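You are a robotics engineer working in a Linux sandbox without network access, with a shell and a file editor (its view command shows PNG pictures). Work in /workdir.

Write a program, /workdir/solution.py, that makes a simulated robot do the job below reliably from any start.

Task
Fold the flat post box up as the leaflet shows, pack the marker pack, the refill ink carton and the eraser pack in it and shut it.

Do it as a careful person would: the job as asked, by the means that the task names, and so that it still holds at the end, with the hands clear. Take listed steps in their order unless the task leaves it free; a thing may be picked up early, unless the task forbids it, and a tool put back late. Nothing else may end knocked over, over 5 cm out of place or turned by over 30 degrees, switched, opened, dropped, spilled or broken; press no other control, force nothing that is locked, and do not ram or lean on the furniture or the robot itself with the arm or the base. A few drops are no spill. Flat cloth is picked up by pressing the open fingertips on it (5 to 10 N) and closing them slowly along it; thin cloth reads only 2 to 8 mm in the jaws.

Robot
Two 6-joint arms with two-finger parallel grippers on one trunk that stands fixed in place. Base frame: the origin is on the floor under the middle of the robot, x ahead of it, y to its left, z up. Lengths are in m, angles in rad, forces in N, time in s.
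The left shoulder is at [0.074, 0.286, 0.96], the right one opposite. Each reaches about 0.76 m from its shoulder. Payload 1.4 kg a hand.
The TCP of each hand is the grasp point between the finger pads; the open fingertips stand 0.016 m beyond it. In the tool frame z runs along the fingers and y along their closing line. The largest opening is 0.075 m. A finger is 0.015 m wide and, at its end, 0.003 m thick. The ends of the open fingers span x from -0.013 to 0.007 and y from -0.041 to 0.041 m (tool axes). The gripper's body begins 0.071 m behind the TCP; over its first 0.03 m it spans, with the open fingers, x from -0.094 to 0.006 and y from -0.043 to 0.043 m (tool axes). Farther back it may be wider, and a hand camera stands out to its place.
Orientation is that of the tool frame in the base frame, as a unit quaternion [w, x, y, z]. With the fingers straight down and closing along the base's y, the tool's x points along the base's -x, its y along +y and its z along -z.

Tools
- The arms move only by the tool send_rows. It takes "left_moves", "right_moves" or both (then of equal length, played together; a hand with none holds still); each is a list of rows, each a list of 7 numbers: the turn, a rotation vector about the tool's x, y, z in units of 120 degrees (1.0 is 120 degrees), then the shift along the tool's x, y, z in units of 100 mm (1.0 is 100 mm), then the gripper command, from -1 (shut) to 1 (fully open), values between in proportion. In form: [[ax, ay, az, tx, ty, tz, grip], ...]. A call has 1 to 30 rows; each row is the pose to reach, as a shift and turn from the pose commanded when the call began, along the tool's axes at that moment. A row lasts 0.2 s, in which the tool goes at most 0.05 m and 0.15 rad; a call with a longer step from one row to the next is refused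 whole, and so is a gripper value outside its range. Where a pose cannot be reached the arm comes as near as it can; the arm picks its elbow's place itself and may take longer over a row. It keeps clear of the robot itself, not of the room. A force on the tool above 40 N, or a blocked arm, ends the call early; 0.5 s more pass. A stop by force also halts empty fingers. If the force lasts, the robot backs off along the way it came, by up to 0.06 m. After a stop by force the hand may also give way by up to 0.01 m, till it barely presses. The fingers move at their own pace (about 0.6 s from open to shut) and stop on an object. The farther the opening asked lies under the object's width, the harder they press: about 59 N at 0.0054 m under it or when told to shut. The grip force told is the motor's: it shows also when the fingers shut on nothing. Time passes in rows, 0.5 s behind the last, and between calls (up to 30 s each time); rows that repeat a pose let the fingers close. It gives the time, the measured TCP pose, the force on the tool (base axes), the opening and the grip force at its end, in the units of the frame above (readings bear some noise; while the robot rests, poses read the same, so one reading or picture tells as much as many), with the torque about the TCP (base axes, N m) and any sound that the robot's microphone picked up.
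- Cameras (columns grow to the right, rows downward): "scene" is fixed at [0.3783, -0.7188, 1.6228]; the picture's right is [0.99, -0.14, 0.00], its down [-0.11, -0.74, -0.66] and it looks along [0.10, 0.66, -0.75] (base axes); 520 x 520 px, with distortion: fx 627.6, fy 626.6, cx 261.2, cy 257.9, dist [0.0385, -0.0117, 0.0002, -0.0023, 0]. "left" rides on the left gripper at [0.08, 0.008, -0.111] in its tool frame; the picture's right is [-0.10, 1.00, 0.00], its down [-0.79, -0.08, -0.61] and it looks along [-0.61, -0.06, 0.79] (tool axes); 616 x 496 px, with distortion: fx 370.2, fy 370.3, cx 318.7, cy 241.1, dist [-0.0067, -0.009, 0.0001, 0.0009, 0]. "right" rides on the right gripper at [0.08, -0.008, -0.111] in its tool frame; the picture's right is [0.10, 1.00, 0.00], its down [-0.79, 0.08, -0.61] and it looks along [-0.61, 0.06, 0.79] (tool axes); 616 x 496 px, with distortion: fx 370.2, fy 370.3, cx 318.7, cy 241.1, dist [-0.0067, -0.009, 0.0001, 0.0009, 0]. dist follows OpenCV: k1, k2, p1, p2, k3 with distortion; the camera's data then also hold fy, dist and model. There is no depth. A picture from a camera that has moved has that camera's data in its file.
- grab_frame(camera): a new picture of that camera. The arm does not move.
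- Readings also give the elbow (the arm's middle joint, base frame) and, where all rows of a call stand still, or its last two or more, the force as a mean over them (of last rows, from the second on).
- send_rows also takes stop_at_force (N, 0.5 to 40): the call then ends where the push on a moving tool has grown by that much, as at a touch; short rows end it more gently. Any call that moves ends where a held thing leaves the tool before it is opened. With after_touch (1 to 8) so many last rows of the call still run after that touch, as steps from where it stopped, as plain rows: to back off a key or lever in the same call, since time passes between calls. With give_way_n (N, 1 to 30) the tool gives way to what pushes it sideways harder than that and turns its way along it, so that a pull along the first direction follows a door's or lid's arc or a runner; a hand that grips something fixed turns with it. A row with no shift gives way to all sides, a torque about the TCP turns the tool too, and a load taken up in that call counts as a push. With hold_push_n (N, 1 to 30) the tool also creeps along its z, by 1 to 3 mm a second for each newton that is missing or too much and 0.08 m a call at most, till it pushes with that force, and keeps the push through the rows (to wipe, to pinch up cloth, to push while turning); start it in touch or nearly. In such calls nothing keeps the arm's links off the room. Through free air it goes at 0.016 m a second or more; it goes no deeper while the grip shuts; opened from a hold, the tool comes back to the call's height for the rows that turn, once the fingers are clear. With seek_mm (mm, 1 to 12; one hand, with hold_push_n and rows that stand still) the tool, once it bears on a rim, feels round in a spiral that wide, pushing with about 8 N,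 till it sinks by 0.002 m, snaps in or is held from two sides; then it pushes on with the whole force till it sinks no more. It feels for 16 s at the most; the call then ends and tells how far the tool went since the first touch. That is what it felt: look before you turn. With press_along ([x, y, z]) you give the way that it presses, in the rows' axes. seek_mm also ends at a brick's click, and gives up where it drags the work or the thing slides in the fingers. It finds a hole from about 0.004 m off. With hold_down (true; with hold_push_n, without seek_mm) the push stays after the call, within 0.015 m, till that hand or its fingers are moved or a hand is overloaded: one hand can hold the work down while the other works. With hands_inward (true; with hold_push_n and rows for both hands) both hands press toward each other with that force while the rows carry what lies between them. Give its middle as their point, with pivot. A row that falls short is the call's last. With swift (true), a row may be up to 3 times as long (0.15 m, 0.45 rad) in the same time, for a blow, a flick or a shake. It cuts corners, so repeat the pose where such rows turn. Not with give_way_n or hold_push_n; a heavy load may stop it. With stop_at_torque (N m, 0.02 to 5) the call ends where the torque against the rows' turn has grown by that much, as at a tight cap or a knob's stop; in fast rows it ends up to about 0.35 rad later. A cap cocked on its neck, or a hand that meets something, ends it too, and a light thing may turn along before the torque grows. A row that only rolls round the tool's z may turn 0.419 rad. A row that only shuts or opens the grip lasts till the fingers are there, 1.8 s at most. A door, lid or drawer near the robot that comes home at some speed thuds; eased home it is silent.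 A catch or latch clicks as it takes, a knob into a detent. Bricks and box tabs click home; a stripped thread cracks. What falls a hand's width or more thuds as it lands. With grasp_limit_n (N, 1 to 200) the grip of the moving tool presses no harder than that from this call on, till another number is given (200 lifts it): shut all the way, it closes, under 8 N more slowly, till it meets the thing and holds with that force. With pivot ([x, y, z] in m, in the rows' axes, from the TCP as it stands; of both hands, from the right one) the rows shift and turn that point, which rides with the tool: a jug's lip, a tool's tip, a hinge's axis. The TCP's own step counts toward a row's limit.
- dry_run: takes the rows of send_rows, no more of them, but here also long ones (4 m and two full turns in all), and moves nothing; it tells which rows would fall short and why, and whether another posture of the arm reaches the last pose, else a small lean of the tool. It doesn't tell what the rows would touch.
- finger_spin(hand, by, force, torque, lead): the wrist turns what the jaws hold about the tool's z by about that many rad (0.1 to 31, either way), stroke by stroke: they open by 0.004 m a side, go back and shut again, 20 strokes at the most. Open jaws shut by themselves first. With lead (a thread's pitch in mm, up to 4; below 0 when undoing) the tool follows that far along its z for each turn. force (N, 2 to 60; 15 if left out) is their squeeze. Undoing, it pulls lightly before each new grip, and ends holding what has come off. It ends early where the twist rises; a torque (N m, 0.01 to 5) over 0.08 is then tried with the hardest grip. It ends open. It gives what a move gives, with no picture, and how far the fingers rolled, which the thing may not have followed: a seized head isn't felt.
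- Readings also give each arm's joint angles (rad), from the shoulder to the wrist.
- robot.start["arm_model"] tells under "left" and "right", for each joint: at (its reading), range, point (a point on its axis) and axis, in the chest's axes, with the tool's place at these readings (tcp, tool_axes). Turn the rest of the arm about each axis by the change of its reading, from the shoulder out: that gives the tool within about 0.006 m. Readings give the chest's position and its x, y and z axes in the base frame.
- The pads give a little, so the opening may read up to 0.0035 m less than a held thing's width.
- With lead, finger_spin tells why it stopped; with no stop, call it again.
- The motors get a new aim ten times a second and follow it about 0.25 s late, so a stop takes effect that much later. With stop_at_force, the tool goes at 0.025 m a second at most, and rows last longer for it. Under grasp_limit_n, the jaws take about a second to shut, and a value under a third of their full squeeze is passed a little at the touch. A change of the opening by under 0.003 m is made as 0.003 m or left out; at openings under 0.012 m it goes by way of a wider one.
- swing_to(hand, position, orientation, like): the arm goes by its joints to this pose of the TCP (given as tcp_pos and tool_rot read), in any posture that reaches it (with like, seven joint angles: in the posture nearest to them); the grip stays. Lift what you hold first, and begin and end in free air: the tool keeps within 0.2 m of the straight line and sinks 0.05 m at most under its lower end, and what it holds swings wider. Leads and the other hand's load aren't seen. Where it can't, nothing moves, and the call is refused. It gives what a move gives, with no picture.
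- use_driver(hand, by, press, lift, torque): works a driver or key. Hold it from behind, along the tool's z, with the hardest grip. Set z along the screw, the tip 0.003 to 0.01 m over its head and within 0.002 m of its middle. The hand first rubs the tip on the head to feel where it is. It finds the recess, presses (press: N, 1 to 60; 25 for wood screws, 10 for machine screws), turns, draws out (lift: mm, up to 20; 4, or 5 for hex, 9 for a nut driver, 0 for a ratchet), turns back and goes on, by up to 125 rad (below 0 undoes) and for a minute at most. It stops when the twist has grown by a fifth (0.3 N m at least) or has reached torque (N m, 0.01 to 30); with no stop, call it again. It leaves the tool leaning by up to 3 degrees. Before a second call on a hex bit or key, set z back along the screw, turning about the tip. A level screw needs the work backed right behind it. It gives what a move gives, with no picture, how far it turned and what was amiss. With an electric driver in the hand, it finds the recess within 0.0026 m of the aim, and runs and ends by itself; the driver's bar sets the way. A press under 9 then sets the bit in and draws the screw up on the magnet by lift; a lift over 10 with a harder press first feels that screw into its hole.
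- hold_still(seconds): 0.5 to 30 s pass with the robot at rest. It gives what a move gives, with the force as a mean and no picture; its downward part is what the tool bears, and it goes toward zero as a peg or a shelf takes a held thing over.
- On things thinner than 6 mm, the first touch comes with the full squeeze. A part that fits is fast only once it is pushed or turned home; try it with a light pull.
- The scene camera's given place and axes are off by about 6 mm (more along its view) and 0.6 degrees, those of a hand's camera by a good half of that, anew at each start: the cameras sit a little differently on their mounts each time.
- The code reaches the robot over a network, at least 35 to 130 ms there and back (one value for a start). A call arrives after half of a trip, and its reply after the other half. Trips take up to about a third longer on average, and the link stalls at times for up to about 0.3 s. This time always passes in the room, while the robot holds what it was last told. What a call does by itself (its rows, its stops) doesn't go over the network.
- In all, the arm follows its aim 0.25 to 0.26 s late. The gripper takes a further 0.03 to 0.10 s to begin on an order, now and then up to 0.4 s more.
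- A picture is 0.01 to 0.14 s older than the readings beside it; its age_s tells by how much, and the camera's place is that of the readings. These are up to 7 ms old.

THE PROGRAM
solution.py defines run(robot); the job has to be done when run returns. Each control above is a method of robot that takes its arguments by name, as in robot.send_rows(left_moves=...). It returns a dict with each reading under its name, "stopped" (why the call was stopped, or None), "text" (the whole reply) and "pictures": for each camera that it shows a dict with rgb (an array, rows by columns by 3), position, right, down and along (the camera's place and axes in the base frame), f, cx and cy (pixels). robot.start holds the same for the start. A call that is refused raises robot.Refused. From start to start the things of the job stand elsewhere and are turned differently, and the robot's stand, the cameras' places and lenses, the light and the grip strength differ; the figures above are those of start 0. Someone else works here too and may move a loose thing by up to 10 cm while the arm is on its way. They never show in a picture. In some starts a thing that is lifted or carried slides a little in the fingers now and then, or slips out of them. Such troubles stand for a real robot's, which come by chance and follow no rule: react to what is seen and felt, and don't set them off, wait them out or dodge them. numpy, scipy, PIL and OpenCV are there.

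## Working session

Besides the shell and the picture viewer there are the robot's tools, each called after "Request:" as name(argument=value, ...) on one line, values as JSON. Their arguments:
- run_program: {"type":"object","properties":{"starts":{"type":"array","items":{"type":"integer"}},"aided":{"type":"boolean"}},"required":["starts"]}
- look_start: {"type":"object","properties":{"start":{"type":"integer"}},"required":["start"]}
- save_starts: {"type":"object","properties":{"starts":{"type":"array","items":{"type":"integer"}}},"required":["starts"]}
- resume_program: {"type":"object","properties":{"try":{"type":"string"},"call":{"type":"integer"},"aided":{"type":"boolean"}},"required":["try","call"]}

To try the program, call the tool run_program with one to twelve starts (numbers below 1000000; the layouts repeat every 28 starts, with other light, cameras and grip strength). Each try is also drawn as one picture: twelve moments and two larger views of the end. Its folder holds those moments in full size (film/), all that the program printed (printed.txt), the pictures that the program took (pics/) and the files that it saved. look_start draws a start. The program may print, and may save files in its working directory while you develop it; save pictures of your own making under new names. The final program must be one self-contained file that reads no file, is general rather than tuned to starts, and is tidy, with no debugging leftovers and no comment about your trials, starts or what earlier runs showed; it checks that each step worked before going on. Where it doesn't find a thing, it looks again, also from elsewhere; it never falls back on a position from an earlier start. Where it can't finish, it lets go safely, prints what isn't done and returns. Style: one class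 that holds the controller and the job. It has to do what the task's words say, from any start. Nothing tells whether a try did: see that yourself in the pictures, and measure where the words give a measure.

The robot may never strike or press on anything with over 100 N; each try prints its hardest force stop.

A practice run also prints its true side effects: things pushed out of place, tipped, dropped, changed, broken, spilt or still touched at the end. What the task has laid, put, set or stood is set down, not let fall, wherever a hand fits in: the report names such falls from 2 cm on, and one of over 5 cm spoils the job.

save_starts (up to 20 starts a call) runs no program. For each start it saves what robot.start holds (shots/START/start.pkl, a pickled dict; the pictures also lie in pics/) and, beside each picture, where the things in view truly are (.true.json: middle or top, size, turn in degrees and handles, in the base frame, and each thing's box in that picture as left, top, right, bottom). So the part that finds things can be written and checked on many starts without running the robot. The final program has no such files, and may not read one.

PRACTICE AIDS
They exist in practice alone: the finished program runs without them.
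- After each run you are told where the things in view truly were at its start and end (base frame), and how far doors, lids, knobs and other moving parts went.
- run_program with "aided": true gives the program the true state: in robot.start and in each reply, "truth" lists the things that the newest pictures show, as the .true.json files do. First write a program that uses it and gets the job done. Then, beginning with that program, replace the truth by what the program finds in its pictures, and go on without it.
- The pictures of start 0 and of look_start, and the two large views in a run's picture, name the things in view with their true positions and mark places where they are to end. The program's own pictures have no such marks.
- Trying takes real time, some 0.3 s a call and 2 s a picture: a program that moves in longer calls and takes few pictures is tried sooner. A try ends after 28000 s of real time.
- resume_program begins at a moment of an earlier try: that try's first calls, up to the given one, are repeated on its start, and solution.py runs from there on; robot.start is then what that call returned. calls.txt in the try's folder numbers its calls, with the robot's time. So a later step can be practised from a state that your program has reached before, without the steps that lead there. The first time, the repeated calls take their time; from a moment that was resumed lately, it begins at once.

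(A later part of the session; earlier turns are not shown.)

```bash
cd /workdir && wc -l src/*.py && ls dev && cat src/a_paths.py
```

```text
   342 src/a_geometry.py
    59 src/a_hunt.py
   302 src/a_paths.py
   270 src/b_control.py
   326 src/c_vision.py
   237 src/c_zplan.py
   224 src/d_fold.py
    97 src/e_pack.py
  1857 total
crop.py
dbg.py
ed.py
feas.py
gaps.py
lg.py
lg.sh
lib.py
mk.sh
mock.py
mockall.sh
old
ortho.npy
ortho.py
prises.py
show.py
spots.py
t2.py
t3.py
t4.py
t5.py
t_goods.py
t_map.py
tail.py
tips.py
tq.py
track.py
x.py
y.py
y2.py
y_front.py
y_roll.py
z.py

# ---------------------------------------------------------------- strokes of the hands
# Each function gives named lists of waypoints in the box frame for tool axes R.

# One way to do a step; holds are the ways in which the other hand may keep the blank still meanwhile,
# and sequels those in which it may finish the step while the first hand stays where its strokes end.
Way = namedtuple("Way", "name hand strokes keys cost holds sequels")
Hold = namedtuple("Hold", "point R force opening shut", defaults=(0, 0))
HOVER = 55.0
LAST = {"front": "inner", "back": "flap"}  # the panels that end these two chains
PRISE = 9.0  # the push that lifts a flat edge
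COUNTER = 0.3  # share of a push that the holding hand leans against
PACE = {"rock": 5, "prise": 5, "enter": 4, "hold": 9, "bend": 8, "roll": 8, "stand": 8, "press": 4, "release": 16}  # mm a row
AJAR = 85, 55, 57  # back wall, lid and flap when the tucking begins
GRIP_HEIGHT, GRIP_FORCE = 6.0, 14.0  # of the fingertips on the goods
SLOTS = dict(zip(GOODS, (((14, 0), (25, 0)), ((-21, 39), (-23, 39)), ((-22, -44), (-23, -33)))))  # on the way down, at rest
PRESSING = [stance(heading, pitch, lean) for heading in range(0, 360, 30)
            for pitch, lean in ((0, 0), (30, 0), (0, 30), (0, -30), (25, 30), (25, -30), (48, 0))]


def press_holds(points, force):
    return [Hold((*point[:2], CARD), R, force, 0) for point in points for R in PRESSING]


def grip_holds(points, force, heading=0):
    return [Hold(point, stance(heading + flip, pitch), force, 36)
            for point in points for flip in (0, 180) for pitch in (-25, 0, 20, 40)]


FRONT_GRIPS = grip_holds([(-58, v, 28) for v in (-55, 0, 55)], 8, 90)
SIDE_GRIPS = grip_holds([(u, 92 * s, 25) for u in (-15, 15) for s in SIDE.values()], 18)
RIM_PRESSES = [Hold((-55.5, v, 53), rot(V, -42) @ stance(heading, pitch), 15, 8, 8)  # clear of the closing lid
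               for v in (-40, 0, 40) for heading in (90, -90) for pitch in (0, 15, 30)]
BASE_PRESSES = [hold for hold in press_holds([(20, v) for v in (-30, 0, 30)], 21)  # clear of the upright lid
                if ((BODY_BALLS[:, :3] - TIP * UP) @ hold.R[0] + BODY_BALLS[:, 3]).max() < 50]


def key_poses(strokes):
    """A few of the poses that the strokes pass through, with the forces and the openings there."""
    path = sum(strokes.values(), [])
    keys = [shifted(path[0], UP * HOVER)]
    for T, effort in path:
        if all(np.abs(T - key)[:3].max(0) @ [40, 40, 40, 1] + 3 * np.abs(effort - other)[1:4].max() > 22 for key, other in keys):
            keys.append((T, effort))
    poses, efforts = map(np.array, zip(*keys))
    return poses, efforts[:, 1:4], efforts[:, 0]


def hinge_line(name, along):
    """A point on the hinge of a flat panel, the hinge's axis, the way out and how far the edge is."""
    _, point, axis, _ = PANELS[name]
    out, outline = np.cross(UP, axis), PANELS[LAST.get(name, name)][3]
    return point + along * np.abs(axis), axis, out, dot(outline - point[:2], out[:2]).max()


def holding(point, R, force, opening, shut):
    """Takes a standing wall between the fingers, or sets their tips on the card, and presses down."""
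    def at(height, opening, force=0):
        return aim(R, point + height * UP, opening, -UP * force, lead=lowest(R))

    return {"hold": [at(3, opening), at(3, shut)] + [at(0, shut)] * (3 if opening > shut else 1) + [at(0, shut, force)],
            "release": [at(0, shut), at(2, opening), at(4, opening), at(6, opening), shifted(at(6, opening), -60 * R[:, 2])]}


def swinging(which, end, R):
    """Sweeps an ear between the fingers, pinches it and turns it round its corner, nearly up to its side."""
    away, inward = (-U if end == "front" else U), -SIDE[which] * V

    def turned(angle, opening, height=31, far=46, aside=0):
        Q = rot(np.cross(away, inward), angle)
        return aim(Q @ R, 58.3 * away - 91.5 * inward + Q @ (away * far - inward * aside) + height * UP, opening, lead=lowest(R))

    return {"grip": [turned(26, OPEN, far=11, aside=6), turned(26, 44, far=32), turned(26, 16), turned(26, 0), turned(26, 0)],
            "swing": [turned(angle, 0) for angle in np.linspace(26, 163, 12)] + [turned(163, 0)],
            "release": [turned(angle, 0) for angle in np.linspace(163, 90, 5)]
            + [turned(90, 24), turned(90, 24), turned(90, 24, 75)]}


def folded(name, **angles):
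    """Pose of a panel when the hinges have these angles."""
    return panel_poses([angles.get(hinge, 0) for hinge in HINGES])[NAMES.index(name)]


def with_finger(R, side, point, opening, force=(0, 0, 0)):
    """A waypoint with the tip of the finger that lies toward that side at the point."""
    across = R[:, 1] * np.sign(R[:, 1] @ side)
    return aim(R, point - across * opening / 2, opening, force, np.asarray(point), lowest(R))


def prising(name, along, R):
    """A finger's heel slides along the table against the edge of a flat panel. As the finger rocks
    onto its toe it takes the edge up; then it swivels under it and rises till the crease gives."""
    hinge, axis, out, length = hinge_line(name, along)

    def at(inside, height, push, down, pitch=0, swivel=8, lean=11):
        Q = rot(UP, swivel * np.sign(np.cross(R[:, 0], out)[2])) @ rot(axis, -lean) @ R @ rot(V, -pitch)
        heel = hinge * [1, 1, 0] + out * (length - inside) + UP * (height + max(0, (HEEL - TOE) * Q[2, 0]))
        return aim(Q, heel - 22 * Q[:, 1] * np.sign(Q[:, 1] @ out), 44, -push * out - down * UP, heel, HEEL)

    rises = [at(3 + 0.7 * height ** 2 / length, height, np.interp(height, (15, 35, 100), (20, 13, 6)),
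                np.interp(height, (0, 15), (6, -130 / length)), 26, -10, 24) for height in length * np.array([0, 0.15, 0.4, 0.7])]
    return {"push": [at(-7, 5, 0, 0), at(-7, 0, 0, 3), at(0, 0, 9, 4), at(0, 0, 20, 7)],
            "rock": [at(0, 0, 20, 7), at(0, 0, 20, 6.5, 26)], "prise": rises}


def bending(name, along, R, now):
    """A finger's pad lifts the edge of a side, gets behind it and bends it so far over that it
    springs back to upright."""
    hinge, axis, out, length = hinge_line(name, along)

    def at(angle, force=(0, 0, 0), drop=0.0, outside=0.0):
        point = hinge + rot(axis, angle) @ (out * length - UP * CARD / 2) - drop * rot(axis, max(angle, 80)) @ out
        return with_finger(rot(axis, -np.interp(angle, (20, 90), (22, 0))) @ R, out, point + out * outside,
                           np.interp(angle, (30, 90), (44, 34)), force)

    def behind(angle, force=5.0):
        way = rot(axis, angle) @ (UP - out * np.interp(angle, (30, 90), (1.2, 0.15)))
        return at(angle, way * force, np.interp(angle, (95, 130), (15, 12)))

    return {"enter": [at(now, drop=-5, outside=14), at(now, drop=15, outside=14), at(now, drop=15)],
            "bend": [behind(angle) for angle in (32, 50, 70, 90, 110, 128, 145, 158) if angle > now + 4],
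            "release": [behind(133, 2.5), behind(108, 1), at(78, drop=10, outside=4), shifted(at(78, outside=4), 40 * UP)]}


def rolling(along, R, front, now):
    """The back of one finger pushes the upper half of the front wall over, then straight down, as a wall
    that is pushed in swings the ears into its way. The other finger backs the wall, and the jaws
    squeeze both halves together."""
    def behind(front, over, opening, force=0, ahead=0):
        point = apply(chained("inner", front, 0.6 * over, 0.4 * over), (np.interp(over, (60, 120), (-148, -144)), along, 0))
        return with_finger(R, U, point + ahead * U, opening, rot(V, front + 0.85 * over) @ UP * force)

    def backing(u, z, opening, force):
        return with_finger(rot(V, -33) @ R, -U, (u, along, z), opening, force * U)

    if now > 80:
        bend = [backing(-112, 26, OPEN, 0), backing(-85, 30, OPEN, 2), backing(-63, 37, OPEN, 7), backing(-63, 37, 36, 7)]
        roll = [behind(90, 118, 36, 9)]
    else:
        bend = [behind(front, now, 60, ahead=-30), behind(front, now, 60, ahead=-8), behind(70, now + 8, 60)]
        bend += [behind(90, over, 66, 7, ahead) for over, ahead in ((20, 10), (45, 8), (68, 4), (90, 0))
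                 if now + 10 <= over <= max(now + 35, 68)]
        roll = [behind(90, 95, 66, 9), behind(90, 118, 56, 9)]
    return {"bend": bend, "roll": roll + [behind(90, 135, 32, 9)],
            "squeeze": [aim(R, np.array([u, along, 16]), opening, -force * UP, lead=lowest(R))
                        for u, opening, force in ((-50, 28, 7), (-54, 18, 5), (-58, 0, 2), (-58, 0, 2), (-58, 0, 2))]}


def pinched(name, along, R, first, second, angle, force=(0, 0, 0), opening=0):
    """A waypoint with the last panel of a chain between the fingers."""
    hinge, _, out, _ = hinge_line(name, along)
    T = chained(name, first, second, angle)
    tilt = Rotation.align_vectors([T[:3, 2]], [-out])[0].as_matrix()
    return aim(tilt @ R, apply(T, hinge + 24 * out), opening, force, lead=lowest(R))


def pinching(name, along, R, first, second, now):
    """Brings one finger under the last panel of a chain, and pinches it."""
    hinge, _, out, length = hinge_line(name, along)
    slope = now + (first + second) * ("wing" not in name)
    angle = now - slope + np.interp(slope, (0, 70, 125), (42, 70, 125))
    shut = [pinched(name, along, R, first, second, angle, opening=opening) for opening in (14, 0, 0)]

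    def under(far):
        u, v, z = apply(chained(name, first, second, now), hinge + far * out - 13 * UP)
        return with_finger(shut[0][0][:3, :3], out, (u, v, max(z, 0)), 44, -3 * UP * (z < 0))

    return [under(length + 20), under(length - 6)] + shut


def withdrawing(rest):
    return [rest] + [shifted(rest, -far * rest[0][:3, 2], 36) for far in (0, 4, 60)]


def erecting(along, R, *now):
    """Pulls the front wall upright by its inner half."""
    def held(front, over, force=0):
        return pinched("inner", along, R, front, over / 2, over / 2, rot(V, front) @ (UP - 0.6 * U) * force)

    return {"grip": pinching("inner", along, R, *now), "bend": [held(25, 30, 5), held(60, 15, 5), held(88, 6, 6)],
            "release": withdrawing(held(50, 25))}


def lifting(along, R, *now):
    """Pulls the lid up taut by its flap, which bends the crease of the back wall, then turns the flap in."""
    def held(back, lid, flap, pull=0, press=0):
        return pinched("flap", along, R, back, lid, flap, rot(-V, back + lid) @ U * pull - press * UP)

    return {"grip": pinching("flap", along, R, *now),
            "raise": [held(18, 30, 0, 2), held(22, 50, 0, 5), held(58, 17, 0, 8), held(58, 17, 0, 8)],
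            "turn": [held(40, 20, 0), held(10, 12, 60, press=3), held(0, 0, 112, press=5), held(0, 0, 112, press=5)],
            "release": withdrawing(held(5, 7, 60))}


def pulling(name, along, R, back, lid, now):
    """Pinches a wing of the raised lid and turns it up while it lays the lid down. Then
    one fingertip stands on the lid, and the other closes on the panel and presses it nearly flat."""
    hinge, axis, out, _ = hinge_line(name, along)

    def standing(angle, force, height=0, lever=32):
        span, rise = 58 - lever * np.cos(np.radians(183 - angle)), 32 * np.sin(np.radians(183 - angle)) - 2.2
        return with_finger(rot(axis, np.degrees(np.arctan2(rise, span))) @ R, -out, hinge - 58 * out + UP * (CARD / 2 + height),
                           np.hypot(span, rise), -force * UP - 3.5 * out * (height < 10))

    return {"grip": pinching(name, along, R, back, lid, now),
            "pull": [pinched(name, along, R, back * share, lid * share, max(angle, now), -force * UP)
                     for share, angle, force in ((0.7, 65, 3), (0.35, 85, 5), (0, 112, 5))],
            "bend": [standing(75, 1, 7)],
            "stand": [standing(75, 5), standing(75, 20)],
            "press": [standing(angle, 20) for angle in (100, 120, 135, 150, 170)] + [standing(178, 20, lever=40)] * 3,
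            "release": [standing(140, 14), standing(80, 4), standing(80, 0, 65)]}


def shutting(along, R, back, lid):
    """The shut fingers lift the lid by its front corner, then push low on it, so that the back wall
    stands up before the lid comes down. Later one stands on the table and the other is a fence for the box."""
    def at(back, lid, far, force=0.0, drag=0.3, shift=(0, 0, 0)):
        Q, (u, v, z) = rot(V, 36) @ R, apply(folded("lid", back=back, lid=lid), (109.6 + far, along, 0)) + shift
        return aim(Q, np.array([u, v, max(z, 2)]), 0, rot(-V, back + lid) @ (UP + U * drag) * force, lead=lowest(Q))

    def behind(u, z, opening=OPEN, force=0, tilt=18):
        return with_finger(rot(V, tilt) @ R, U, (u, along, z), opening, -force * (UP + 0.2 * U))

    if back + lid < 65:
        strokes = {"enter": [at(back, lid, 113, shift=(40, 0, 10)), at(back, lid, 113, shift=(26, 0, -16)),
                             at(back, lid, 113, 1, -0.5, (-4, 0, -16))],
                   "raise": [at(max(back, 35), max(lid, 25), 85, 2), at(65, max(lid, 22), 38, 3)]}
    else:
        strokes = {"enter": [at(back, lid, 30, shift=(45, 0, 20)), at(back, lid, 22, shift=(14, 0, 0))],
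                   "raise": [at(80, lid, 22, 4)]}
    return {**strokes, "bend": [at(90, max(lid, 28), 36, 6), at(90, max(lid, 45), 38, 7)],
            "slide": [at(90, max(lid, 45), 46, 4), at(87, max(lid, 50), 54, 3, -0.3)],
            "leave": [behind(55, 100, 0, tilt=36), behind(166, 48)],
            "fence": [behind(166, 12), behind(138, 7), behind(138, 0), behind(138, 0, force=18)]}


def tucking(along, R):
    """The front fingertip turns the flap in till it lies against its pad, and takes it down behind the
    front wall, while the rear one keeps the lid from rising. The pad leaves outward, as it would pull
    the flap up again. Then the rear finger presses the lid home."""
    def front(point, tilt, inward=0.0, down=0.0, opening=55):
        return with_finger(rot(V, -tilt) @ R, -U, point + along * V, opening, np.array([inward, 0, -down]))

    def rear(z, down=0.0):
        return with_finger(R, U, (-28, along, z), 66, -down * UP)

    return {"touch": [front(flap_spot(*AJAR) + 16 * UP, 18), front(flap_spot(*AJAR) + (1, 0, -4), 18, 0.5, 1.5)],
            "catch": [front(flap_spot(85, 61, 66), 18, 0.5, 3)],
            "bend": [front((-52, 0, 87), 9, 3, 4), front((-42, 0, 82), 1, 5, 5), front((-38, 0, 77), -1, 5.5, 5),
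                     front((-41, 0, 66), 6, 5.5, 5), front((-44, 0, 51), 15, 5, 6)],
            "hop": [front((-58, 0, 52), 15, 0, 3, 66), front((-72, 0, 54), 15, opening=74), front((-88, 0, 70), 15, opening=74), rear(92)],
            "press": [rear(70, 2), rear(50, 5), rear(50, 9)], "release": [rear(z) for z in (52, 58, 120)]}


def pressing(along, R):
    """The fingertips lie across the top of the doubled front wall and press on it, harder and harder."""
    def at(height, force=0):
        return aim(R, np.array([-56.5, along, 52 + height]), 5, force * (0.15 * U - UP), lead=lowest(R))

    return {"land": [at(12), at(0, 4)], "press": [at(0, force) for force in (12, 16, 21)]}


def chained(name, first, second, angle):
    """Pose of a panel that hangs on two others, for the angles of the three hinges."""
    parent = PANELS[name][0]
    return folded(name, **{PANELS[parent][0]: first, parent: second, name: angle})


def way_of(name, hand, strokes, cost=0.0, holds=(), sequels=()):
    return Way(name, hand, strokes, key_poses(strokes), cost, holds, sequels)


def picking(name, R):
    """Takes one of the goods across its width, in its own frame."""
    def at(z, opening):
        return aim(R, (GRIP_HEIGHT + z + abs(R[2, 1]) * wide / 2.5) * UP, opening)

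    wide, nod = GOODS[name][1] + 22, min(-np.degrees(R[2, 0]), 28)
    return {"view": [aim(R @ rot(V, nod), unit(R[:, 0] * U) * (25 + 2.4 * nod) + 80 * UP, OPEN)],
            "reach": [at(42, OPEN), at(26, wide), at(0, wide)], "grip": [at(0, 0)] * 3, "lift": [at(95, 0)]}


def placing(name, R):
    """Lowers one of the goods clear of the walls, shifts it to its place and sets it down."""
    def at(place, z, opening=0, force=0):
        return aim(R, np.array([*place, CARD + GRIP_HEIGHT + z]), opening, -force * UP)

    (entry, rest), loose = SLOTS[name], GOODS[name][1] + 7
    return {"lower": [at(entry, 55), at(entry, 5), at(rest, 2), at(rest, 0, 0, 2)],
            "release": [at(rest, 0, loose)] * 3 + [at(rest, 22, loose), at(entry, 60, loose), at((0, 0), 95, OPEN)]}


def firmness(hand, points):
    """A stretched arm presses less firmly; this counts like room."""
    return np.interp(np.linalg.norm(points[..., :2] - (60, 300 * SIDE[hand]), axis=-1), (590, 625, 640, 740), (50, 16, 8, 0))


def flap_spot(back, lid, flap):
    """The place on the flap's outside by which it is tucked in."""
    return apply(chained("flap", back, lid, flap), (246, 0, 0))
```

```bash
cd /workdir && cat src/d_fold.py
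```

```text
    # ------------------------------------------------------------ folding

    def flat_ways(self, name):
        """Ways to raise a side, the front or the back. An edge that lies on the table is prised up first."""
        ways, last = [], LAST.get(name, name)
        for along in {"front": (-20, 20), "back": (-40, 0, 40)}.get(name, (-30, 0, 30)):
            hinge, axis, out, length = hinge_line(name, along)
            flat = apply(self.panel(last), hinge + out * length)[2] < (11 if name in LAST else 18)
            depths = {"front": (50, 70, 90), "back": (45, 65)}.get(name, (125, 150))
            holds = press_holds([hinge + axis * a - out * depth for a in (-20, 0, 20) for depth in depths], 22)
            holds = holds * (not self.packed) + SIDE_GRIPS * (name in LAST)
            for heading, pitch in product(np.degrees(np.arctan2(axis[1], axis[0])) + [0, 180], (8, 24, 40)):
                R, strokes = stance(heading, pitch), prising(name, along, stance(heading)) if flat else {}
                if name not in LAST:
                    strokes.update(list(bending(name, along, R, 50 if flat else self.angle(name)).items())[int(flat):])
                elif not flat:
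                    strokes = (lifting if name == "back" else erecting)(along, R, *self.chain(last))
                elif pitch != 24:
                    continue
                ways += [way_of(name, hand, strokes, abs(pitch - 20) / 100 + abs(along) / 200, holds) for hand in SIDE]
        return ways

    def ear_ways(self, name):
        which, end, _ = name.split()
        holds = press_holds(list(product((85, 150, 205) if end == "front" else (-85, -145), (-60, 0, 60))), 10)
        return [way_of(name, hand, swinging(which, end, stance(heading, pitch)), pitch / 50, holds)
                for hand in SIDE for heading in (0, 180) for pitch in (0, 15)]

    def fold_ear(self, way):
        self.fold(way, [PANELS[way.name][0], way.name], (85, 85), (85, 35), (85, -15))

    def shut_ways(self):
        ways = []
        for hand, along in product(SIDE, (-40, 0, 40)):
            tucks = [way_of("flap", OTHER[hand], tucking(along + aside, stance(heading, pitch)), pitch / 5 + abs(aside) / 2)
                     for aside, heading, pitch in product((-15, 0, 15), (90, -90), (0, 15, 30))]
            ways += [way_of("lid", hand, shutting(along, stance(heading, pitch), self.angle("back"), self.angle("lid")),
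                            pitch / 100 + abs(along) / 40, RIM_PRESSES, tucks) for heading, pitch in product((90, -90), (0, 25))]
        return ways

    def roll_ways(self, name):
        now, ways = (self.angle("front"), self.angle("top") + self.angle("inner")), []
        holds = press_holds(list(product((8, 28), (-30, 0, 30))), 20) + [self.hold] * bool(self.hold)
        for hand, side in product(SIDE, (-1, 1)):
            presses = [way_of("top", OTHER[hand], pressing(-60 * side, rot(V, -inward) @ rot(U, lean * side) @ stance(heading)),
                              abs(inward - 8) / 3 + lean / 8)
                       for heading, inward, lean in product(range(0, 360, 45), (0, 12, 25), (0, 20, 40)) if not (lean and heading % 90)]
            ways += [way_of(name, hand, rolling(22 * side, stance(heading, pitch), *now), pitch / 200, holds, presses)
                     for heading, pitch in product((90, -90), (0, 20, 40))]
        return ways

    def roll(self, way):
        """One hand doubles the front wall over the ears and keeps it so; the other presses its tabs home."""
        hand, squeeze = way.hand, way.strokes["squeeze"]
        self.clicks = 0
        over = self.bend(hand, way.strokes["bend"], 45)
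        self.extra[hand] *= 0
        self.tell("over", hand, cam=hand)
        over = over and self.bend(hand, way.strokes["roll"], 25, VERTICAL) and self.fingertips(hand)[2] < 48
        self.extra[hand] *= 0
        self.tell("roll", hand, cam=hand)
        for lower in (0, 5, 8):
            if over and self.opening(hand) > 12 and self.fingertips(hand)[0] > -70:
                self.work(hand, [(pose(p=-lower * UP) @ T, effort) for T, effort in squeeze], 8)
                self.tell("squeeze", hand, cam=hand)
        if np.abs(self.fingertips(hand)[::2] - (-58, 16)).max() < 18:
            self.let_go()
            for shift in (0, 3, -4, 6, -8):
                if self.clicks < 2 and 5 < self.opening(hand) < 14:
                    self.press_tabs(way, shift)
        self.retreat(hand, 75)
        self.settle(hand)
        if self.clicks >= 2:
            self.expect_folds(1, front=89.5, top=84, inner=95)
            self.expect_place()
            self.look(hand)
        else:
            outcomes = (52, 40, 55), (52, 10, 15), (89, 80, 98)
            self.refind(*(dict(zip(("front", "top", "inner"), angles)) for angles in outcomes))

    def shut(self):
        """One hand brings the lid over; the other holds the box, then tucks the flap in."""
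        for _ in range(6):
            self.fold_lid()
            way = self.prepare(self.shut_ways())
            self.log(self.n, "== shut")
            tuck = self.bring_lid_over(way.hand, way.strokes) and self.catch_flap(way)
            self.move({way.hand: way.strokes["leave"]}, 9)
            home = bool(tuck) and self.tuck_flap(way, tuck)
            outcomes = (88, 96, 84), *product((55, 25), (35, 55), (60, 10))
            self.refind(*(dict(zip(("back", "lid", "flap"), angles)) for angles in outcomes[not home:]))
            if home and self.chain("lid").sum() > 165 and not any(self.spot(name, self.picture) for name in GOODS):
                return
        raise RuntimeError("the lid does not stay shut")

    def chain(self, name):
        """The angles of the hinges that carry a panel."""
        return self.state[FOLDS][CARRIED[NAMES.index(name)]]

    def wing_ways(self, name):
        holds = BASE_PRESSES * (not self.packed) + FRONT_GRIPS
        return [way_of(name, hand, pulling(name, 5, stance(flip, pitch), *self.chain(name)), pitch / 100, holds)
                for hand, flip, pitch in product(SIDE, (0, 180), (5, 22, 38))]

    def fold_wing(self, way):
        self.fold(way, ["back", "lid", way.name], (8, 12, 88), (8, 12, 25))

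    def repeat(self, names, ways_for, act, done):
        """Works on these things till each is done. Each further try prefers another way and is judged
        more leniently, and after three tries the box is moved."""
        tried, last = {name: [] for name in names}, None
        while todo := [name for name in names if not done(name, 2 * max(len(tried[name]) - 1, 0))]:
            if max(len(tried[name]) for name in todo) >= 9:
                raise RuntimeError("failed with the " + " and the ".join(todo))
            options = [[way._replace(cost=way.cost + tried[name].count(i) / 2) for i, way in enumerate(ways_for(name))]
                       for name in todo]
            if last in todo and len(tried[last]) % 3 == 0:
                self.hands_off()
                self.relocate(options[todo.index(last)], (), away=True)
            way = self.prepare(sum(options, []), options if len(todo) > 1 else ())
            last = way.name
            tried[last] += [i for ways in options for i, option in enumerate(ways) if option is way]
            self.log(self.n, "==", way.name)
            act(way)
        self.guesses = ()

    def beyond(self, least, hinge=None):
        return lambda name, slack: self.angle(hinge or name) > least - slack

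    def fold_walls(self):
        self.repeat([which + " side" for which in SIDE], self.flat_ways, self.fold_side, self.beyond(80))
        self.repeat([name for name in NAMES if "ear" in name], self.ear_ways, self.fold_ear, self.beyond(76))
        self.repeat(["front"], self.flat_ways, self.fold_end, self.beyond(35))
        self.repeat(["inner"], self.roll_ways, self.roll, lambda *_: self.clicks >= 2)

    def fold_lid(self):
        self.repeat(["back"], self.flat_ways, self.fold_end, self.beyond(42, "flap"))
        self.repeat([which + " wing" for which in SIDE], self.wing_ways, self.fold_wing, self.beyond(84))

    def bring_lid_over(self, hand, strokes):
        self.work(hand, strokes["enter"] + strokes["raise"], 8)
        self.bend(hand, strokes["bend"], 30)
        self.reading = self.robot.hold_still(seconds=6)
        self.tell("half", hand, self.helper)
        self.extra[hand] *= 0
        return self.work(hand, strokes["slide"], 6)

    def tuck_flap(self, way, tuck):
        """Returns whether the fingers end up on a lid that is down."""
        hand, strokes, T = tuck.hand, tuck.strokes, way.strokes["fence"][-1][0]
        self.move({way.hand: way.strokes["fence"]}, 9)
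        self.helper, self.hold = way.hand, Hold(tuple(apply(T, TIP * UP)), T[:3, :3], 18, OPEN, OPEN)
        self.tell("fence", way.hand, hand)
        self.bend(hand, strokes["bend"], 25, VERTICAL, 5)
        self.tell("tuck", hand)
        self.extra[hand] *= 0
        self.work(hand, strokes["hop"], 8)
        self.tell("hop", hand)
        self.work(hand, strokes["press"], 5)
        self.insist(hand, 2, 20, VERTICAL)
        self.tell("home", hand)
        home = 38 < self.fingertips(hand)[2] < 55
        self.reading = self.robot.hold_still(seconds=20 if home else 0.5)
        self.work(hand, strokes["release"])
        self.settle(hand)
        return home

    def fold(self, way, hinges, *outcomes):
        """Does a step and looks which outcome it had, if any; the first one is the wanted one."""
        through = self.perform(way.hand, way.strokes)
        self.inspect(way.hand, hinges[-1], *(dict(zip(hinges, angles)) for angles in (*outcomes, ())[::1 if through else -1]))
        if not through:
            self.hands_off()

    def fold_side(self, way):
        ears = [name for name in HINGES if PANELS[name][0] == way.name]
        self.fold(way, [*ears, way.name], (-15, -15, 80), (0, 0, 35))

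    def fold_end(self, way):
        hinges = [hinge for hinge in HINGES if carries(hinge, LAST[way.name])]
        if "prise" in way.strokes:
            way.strokes["release"] = [shifted(way.strokes["prise"][-1], height * UP) for height in (0, 50)]
            self.fold(way, hinges, (10, 10, 5), (35, 25, 5))
        else:
            self.fold(way, hinges, (45, 15, 8) if way.name == "front" else (8, 10, 50), self.chain(hinges[-1]) + 10)

    def press_tabs(self, way, shift):
        """The inner half of the wall can sink into its slots whenever the jaws that hold it ease off."""
        hand, presser = way.hand, OTHER[way.hand]
        # The jaws have the wall in their middle, and so tell where it is.
        self.expect_place(4, self.state[PLACE] + self.box[:3, 0] * (self.fingertips(hand)[0] + 58))
        self.expect_folds(4, front=89, top=72, inner=108, **{f"{which} {part}": 89 for which in SIDE for part in ("side", "front ear")})
        strokes = self.sequel(way, self.box)[0].strokes
        if not self.approach(presser, strokes, 35, blind=True):
            return
        frame = self.box @ pose(p=shift * U)
        self.move({presser: strokes["land"]}, 6, frame)
        self.tell("land", presser, cam=hand)
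        for waypoint in strokes["press"]:
            if self.clicks < 2 and self.fingertips(presser)[2] > 36 and self.move({presser: [waypoint]}, 6, frame):
                self.set_jaws(hand, 13)
                self.tell("seat", presser, hand, cam=hand)
                if self.clicks < 2:
                    self.set_jaws(hand, 0)
        self.move({presser: [shifted((self.tool(presser), self.effort[presser]), height * UP) for height in (3, 55)]})
        self.settle(presser)

    def catch_flap(self, way):
        """The hand that held the box takes the lid over by its flap. Returns the way in which it does."""
        self.tell("slid", way.hand, self.helper)
        self.let_go()
        u, _, z = self.fingertips(way.hand)
        self.expect_place(3)
        self.expect_folds(3, back=85, lid=95 - np.degrees(np.arctan2(z - 53, 66 - u)), flap=(self.angle("flap"), 6))
        tuck = self.sequel(way, self.box)[0]
        if not self.approach(tuck.hand, tuck.strokes, 25, blind=True):
            return None
        self.move({tuck.hand: tuck.strokes["touch"]}, 6, self.box @ pose(p=flap_spot(*self.chain("flap")) - flap_spot(*AJAR)))
        self.tell("touch", tuck.hand)
        self.move({tuck.hand: tuck.strokes["catch"]}, 4)
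        self.tell("catch", tuck.hand)
        return tuck
```

```bash
cd /workdir && cat src/c_zplan.py
```

```text
    # ------------------------------------------------------------ choosing how and where

    def ease(self, hand, poses, forces, opening):
        """Room to the joints' limits and to things for tool poses, and the balls of the arm as it
        is and as it is commanded."""
        errors = self.state[ERRORS[hand]]
        poses, offsets = pose(p=(*-errors[6:8], 0)) @ poses, np.radians(errors[:6])
        margin, balls = arm_balls(hand, poses, opening, offsets)
        led_margin, led_balls = arm_balls(hand, led(hand, poses, forces, offsets), opening) if np.any(forces) else (margin, balls)
        room = np.minimum(300 * np.minimum(margin, led_margin) - 10, np.minimum(off_body(balls), off_body(led_balls)))
        balls = balls + (*errors[6:8], 0, 0)
        tips = balls[..., [0, len(FINGER_BALLS)], :]
        ground = np.where(tips[..., 2] < TABLE + 20, self.room(tips)[0], np.inf).min(-1)
        return np.min([room, ground, self.clearance(balls)], 0), np.array([balls, led_balls])

    def leeway(self, way, boxes):
        """How much room an arm has for its strokes, for each pose of the box."""
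        room = 720 - np.linalg.norm((boxes @ way.keys[0][0, :, 3])[:, :2] - (60, 300 * SIDE[way.hand]), axis=1)
        if way.holds:
            points = np.einsum("nij,kj->nki", boxes, [(*point, 1) for point in {hold.point for hold in way.holds}])
            room = np.minimum(room, np.minimum(firmness(OTHER[way.hand], points), self.room(points)[0] - 10).max(1))
        for T, force, opening in zip(*way.keys):
            open_ = room > 0
            room[open_] = np.minimum(room[open_], self.ease(way.hand, boxes[open_] @ T, boxes[open_, :3, :3] @ force, opening)[0])
        return room

    def best_way(self, ways, place, spare=8):
        """The cheapest of the ways that can be done at that place, and a hold for the other hand.
        A hand that holds the blank already keeps its hold."""
        box, rated = on_table(*place), []
        for way in ways:
            if not self.hold or (way.hand != self.helper and self.hold.point in [hold.point for hold in way.holds]):
                ease, balls, push = self.rate(way, box)
                if ease > spare:
                    rated.append((way.cost - min(ease, 50) / 50, len(rated), way, balls.reshape(2, -1, 4), COUNTER * push))
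        standing = self.box_balls(box)
        standing = standing[standing[:, 2] > TABLE + 10]
        for _, _, way, balls, push in sorted(rated):
            if not way.holds:
                return way, None
            holds = [self.hold] if self.hold else way.holds
            poses = box @ np.array([[pose(hold.R, hold.point + z * UP - TIP * hold.R[:, 2]) for z in (0, 70)] for hold in holds])
            ease, helper = self.ease(OTHER[way.hand], poses, np.array([(-UP * hold.force - push, 0 * UP) for hold in holds]), 0)
            leeway = np.min([ease.min(1), self.room(poses[:, 0, :3, 3])[0] - 10, firmness(OTHER[way.hand], poses[:, 0, :3, 3]),
                             gap(helper[0, :, 0], standing) + [0.3 * spare + 2 * hold.point[2] for hold in holds]], 0)
            fit = leeway > spare
            apart = (gap(helper[:, fit, 0], balls[:, None]).T - ARMS_APART).min(1)
            leeway[fit] = np.minimum(leeway[fit], apart)
            i = np.argmax(np.minimum(leeway, 45) - 40 * poses[:, 0, 2, 2] * (leeway > spare))
            if leeway[i] > spare and (not way.sequels or self.sequel(way, box)[1] > spare):
                return way, holds[i]
        return None, None

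    def footing(self, boxes):
        """How far the box stays from the things on the table, and its base from the table's edge."""
        points = self.box_balls(np.eye(4))[::2]
        edge, low, _ = self.room(np.einsum("nij,kj->nki", boxes, points))
        return np.minimum(low.min(1), edge[:, (np.abs(points[:, :2]) < [64, 94]).all(1)].min(1) + 10)

    def approach(self, hand, strokes, height=HOVER, blind=False):
        """Hovers over the start of the strokes and looks. Returns whether the hand got there and
        the box is where it was."""
        hover, place = shifted(next(iter(strokes.values()))[0], UP * height), self.state[PLACE].copy()
        if not (self.travel(hand, hover) and (self.look(hand) or blind)) or np.abs(self.state[PLACE] - place).max() > 30:
            return False
        arrived = self.move({hand: [hover]}, step=6)
        self.settle(hand)
        return arrived

    def carry(self, way, places):
        """Slides the box through these places."""
        hand, strokes = way.hand, way.strokes
        self.park(OTHER[hand])
        if not self.approach(hand, strokes):
            return self.refind()
        T, effort = strokes["hold"][-1]
        T = pose(p=3 * UP * (effort[3] == 0)) @ T
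        self.move({hand: strokes["hold"] + [(T, effort)] + [(inv(self.box) @ on_table(*place) @ T, effort) for place in places[1:]]}, 18)
        self.expect_place(6 - effort[3], places[-1])
        self.move({hand: strokes["release"]}, 18)
        if not self.look(hand):
            self.refind()

    def prepare(self, ways, later=()):
        """Moves the box if it must, sets the helping hand on it and hovers with the working one."""
        sure, spare = False, 8
        for _ in range(9):
            way, hold = self.best_way(ways, self.state[PLACE], spare)
            if self.hold and not way:
                self.hands_off()
                continue
            if not way:
                spare = self.relocate(ways, later) / 2
                continue
            self.log("way", way.name, way.hand, next(iter(way.strokes.values()))[0][0][:3, 2], *([np.array(hold.point[:2]), hold.R[:, 2]] if hold and not self.hold else []))
            if not self.hold:
                self.park(way.hand if hold else OTHER[way.hand])
            if hold and not self.hold and self.approach(OTHER[way.hand], holding(*hold), 65, sure):
                self.helper, self.hold = OTHER[way.hand], hold
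                self.move({self.helper: holding(*hold)["hold"]}, PACE["hold"])
                self.expect_place()
            if hold is self.hold and self.approach(way.hand, way.strokes, blind=sure):
                return way
            self.refind()
            sure, spare = True, spare + 8 * sure
        raise RuntimeError("could not bring the box within reach")

    def work(self, hand, path, step=12.0):
        """Moves one hand while the other, if it holds the blank, leans against its push."""
        paths = {hand: path}
        if self.hold:
            T = inv(self.box) @ self.true_pose(self.helper, self.joints[self.helper])
            paths[self.helper] = [(T, aim(T[:3, :3], UP, self.hold.shut, -UP * self.hold.force - push[1:4] * [COUNTER, COUNTER, 0])[1])
                                  for _, push in path]
        return self.move(paths, step)

    def let_go(self):
        """Takes the helping hand off the blank."""
        if self.hold:
            path = holding(*self.hold)["release"]
            self.move({self.helper: path}, 14, self.true_pose(self.helper, self.joints[self.helper]) @ inv(path[0][0]))
            self.helper = self.hold = None
            self.expect_place()

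    def perform(self, hand, strokes):
        """Runs the strokes from the hover and leaves the hand in free air. Returns whether all went well."""
        through, gain = self.move({hand: [shifted(next(iter(strokes.values()))[0], 6 * UP)]}), 1.0
        for key, path in strokes.items():
            if key in ("push", "rock", "prise"):
                path = [self.bearing_down(hand, waypoint, gain) for waypoint in path]
            through = through and (self.bend(hand, path, last=4) if key == "bend" else self.work(hand, path, PACE.get(key, 12)))
            # The jaws' motor bears half of a push on one finger, and tells it without the friction of the arm.
            felt = 2 * self.reading[hand + "_grip_force"]
            checks = {"grip": self.opening(hand) > 0.8, "push": felt > 1.2, "rock": felt > 1.2,
                      "prise": "bend" not in strokes or self.fingertips(hand)[2] < 70}
            through = through and checks.get(key, True)
            self.tell(key, hand, cam=hand)
            if not through:
                self.retreat(hand)
                break
            if key == "push":
                gain = np.clip(PRISE / felt, 0.78, 1.15)
        self.settle(hand)
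        return through

    def fingertips(self, hand):
        return apply(self.tool(hand), TIP * UP)

    def retreat(self, hand, rise=60):
        """Stops pushing, lets go and rises from wherever the hand is."""
        here = self.tool(hand), self.effort[hand]
        self.work(hand, [shifted(here, UP * height, max(self.opening(hand), 30)) for height in (1, 2, 4, rise)])

    def relocate(self, ways, later, away=False):
        """Moves the box to a place where one of the ways can be done, and the later ones too if
        possible, or else to a place from which it gets there with another grip. Returns the room there."""
        steps = np.indices(2 * MOST_STEPS + 1).reshape(3, -1).T - MOST_STEPS
        places = self.state[PLACE] + steps * STEP
        boxes, (handles, turning) = on_table(*places.T), self.handles()
        footing = np.where(turning | (steps[:, 2] == 0), self.footing(boxes), -np.inf)
        free = footing > min(footing[len(steps) // 2] - 3, 12)
        grips = np.zeros((len(steps), len(handles)), "i1")
        for i, handle in enumerate(handles):
            grips[free, i] = np.clip(self.leeway(handle, boxes[free]), 0, 50)

        def room_from(start):
            """The room that each handle has on the straight way to each place."""
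            cells = np.rint(np.linspace(start + 0 * steps, steps, 12)).astype(int) + MOST_STEPS
            return grips[np.ravel_multi_index(cells.T, 2 * MOST_STEPS + 1)].min(1)

        steps, places, boxes, footing = (values[footing > 15] for values in (steps, places, boxes, footing))
        room = room_from(0)
        direct = room.max(1)
        leeways = [np.array([self.leeway(way, boxes) for way in options]) for options in [ways, *later]]
        for spare in (16, 8, 3):
            cost = np.linalg.norm(steps, axis=1) / 16 - np.minimum(footing, 40) / 40 + (direct < 12)
            cost += 3 * away * (np.abs(steps).max(1) < 3)
            for i, (options, leeway) in enumerate(zip([ways, *later], leeways)):
                costs = np.array([[way.cost] for way in options]) + 2 - np.minimum(leeway, 50) / 25
                cost += np.where(leeway > spare, costs, 2.5 if i else np.inf).min(0) * 0.7 ** i
            for n in range(min(150, np.isfinite(cost).sum())):
                best = cost.argmin()
                via = np.minimum(direct, room_from(steps[best]).max(1))
                stop = best if direct[best] >= 12 else np.minimum(via, footing).argmax()
                if via[stop] >= 12 and self.best_way(ways, places[best], spare)[0]:
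                    handle = handles[np.argmax(np.where(room[stop] >= 12, room[stop] / 25 - [h.cost for h in handles], -9))]
                    self.log("carry to", places[stop].round(), handle.hand, spare, n, places[best].round() if stop != best else "")
                    if steps[stop].any():
                        self.carry(handle, np.linspace(self.state[PLACE], places[stop], 12))
                    return spare
                cost += 0.5 * (np.abs(steps - steps[best]).max(1) < 3)
                cost[best] = np.inf
        raise RuntimeError("found no place where the arms reach the " + ways[0].name)

    def rate(self, way, box):
        """The room that a way has, the balls of the arm along it, and its hardest level push."""
        keys, forces, opening = way.keys
        forces = forces @ box[:3, :3].T
        ease, balls = self.ease(way.hand, box @ keys, forces, opening)
        return ease.min(), balls, forces[np.hypot(*forces.T[:2]).argmax()] * [1, 1, 0]

    def sequel(self, way, box):
        """The best of a way's sequels, and the room that it has."""
        T, effort = sum(way.strokes.values(), [])[-1]
        first = self.ease(way.hand, box @ T, box[:3, :3] @ effort[1:4], effort[0])[1]
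        rooms = []
        for sequel in way.sequels:
            ease, balls, _ = self.rate(sequel, box)
            rooms.append(min(ease, 40, *gap(balls, first[:, None]).min(1) - ARMS_APART))
        best = np.argmax([room - sequel.cost * (room > 20) for room, sequel in zip(rooms, way.sequels)])
        return way.sequels[best], rooms[best]

    def handles(self):
        """The ways to take hold of the box to slide it, and whether they can turn it too."""
        holds = grip_holds([(0, 91.5 * s, 25) for which, s in SIDE.items() if self.angle(which + " side") > 70], 0)
        holds += grip_holds([(-58, 0, 28)], 0, 90) * (self.clicks >= 2)
        presses = press_holds([(30, 0)], 8)[::7]
        return [way_of("base", hand, holding(*hold), 3 * hold.R[2, 2]) for hand in SIDE for hold in holds or presses], bool(holds)

    def hands_off(self):
        """The hands leave in the reverse order of their coming, so that neither is in the other's way."""
        if self.hold:
            self.park(OTHER[self.helper])
            self.let_go()

    def bend(self, hand, path, most=75.0, axes=1, step=8, last=2):
        """Follows a path against a stiff crease. Returns whether there was no stop."""
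        return all(self.work(hand, [point], step) and self.insist(hand, last if point is path[-1] else 2 * point[1][1:].any(), most, axes)
                   for point in path)

    def bearing_down(self, hand, waypoint, gain):
        """An arm that pushes away from its shoulder tends to rise, and one that pushes toward it to dig in."""
        T, effort = waypoint
        out = unit((T[:3, 3] - apply(inv(self.box), (60, 300 * SIDE[hand], 0)))[:2])
        push = gain * effort[1:3]
        return T, np.r_[effort[0], push, effort[3] - 0.48 * push @ out, gain * effort[4:]]
```

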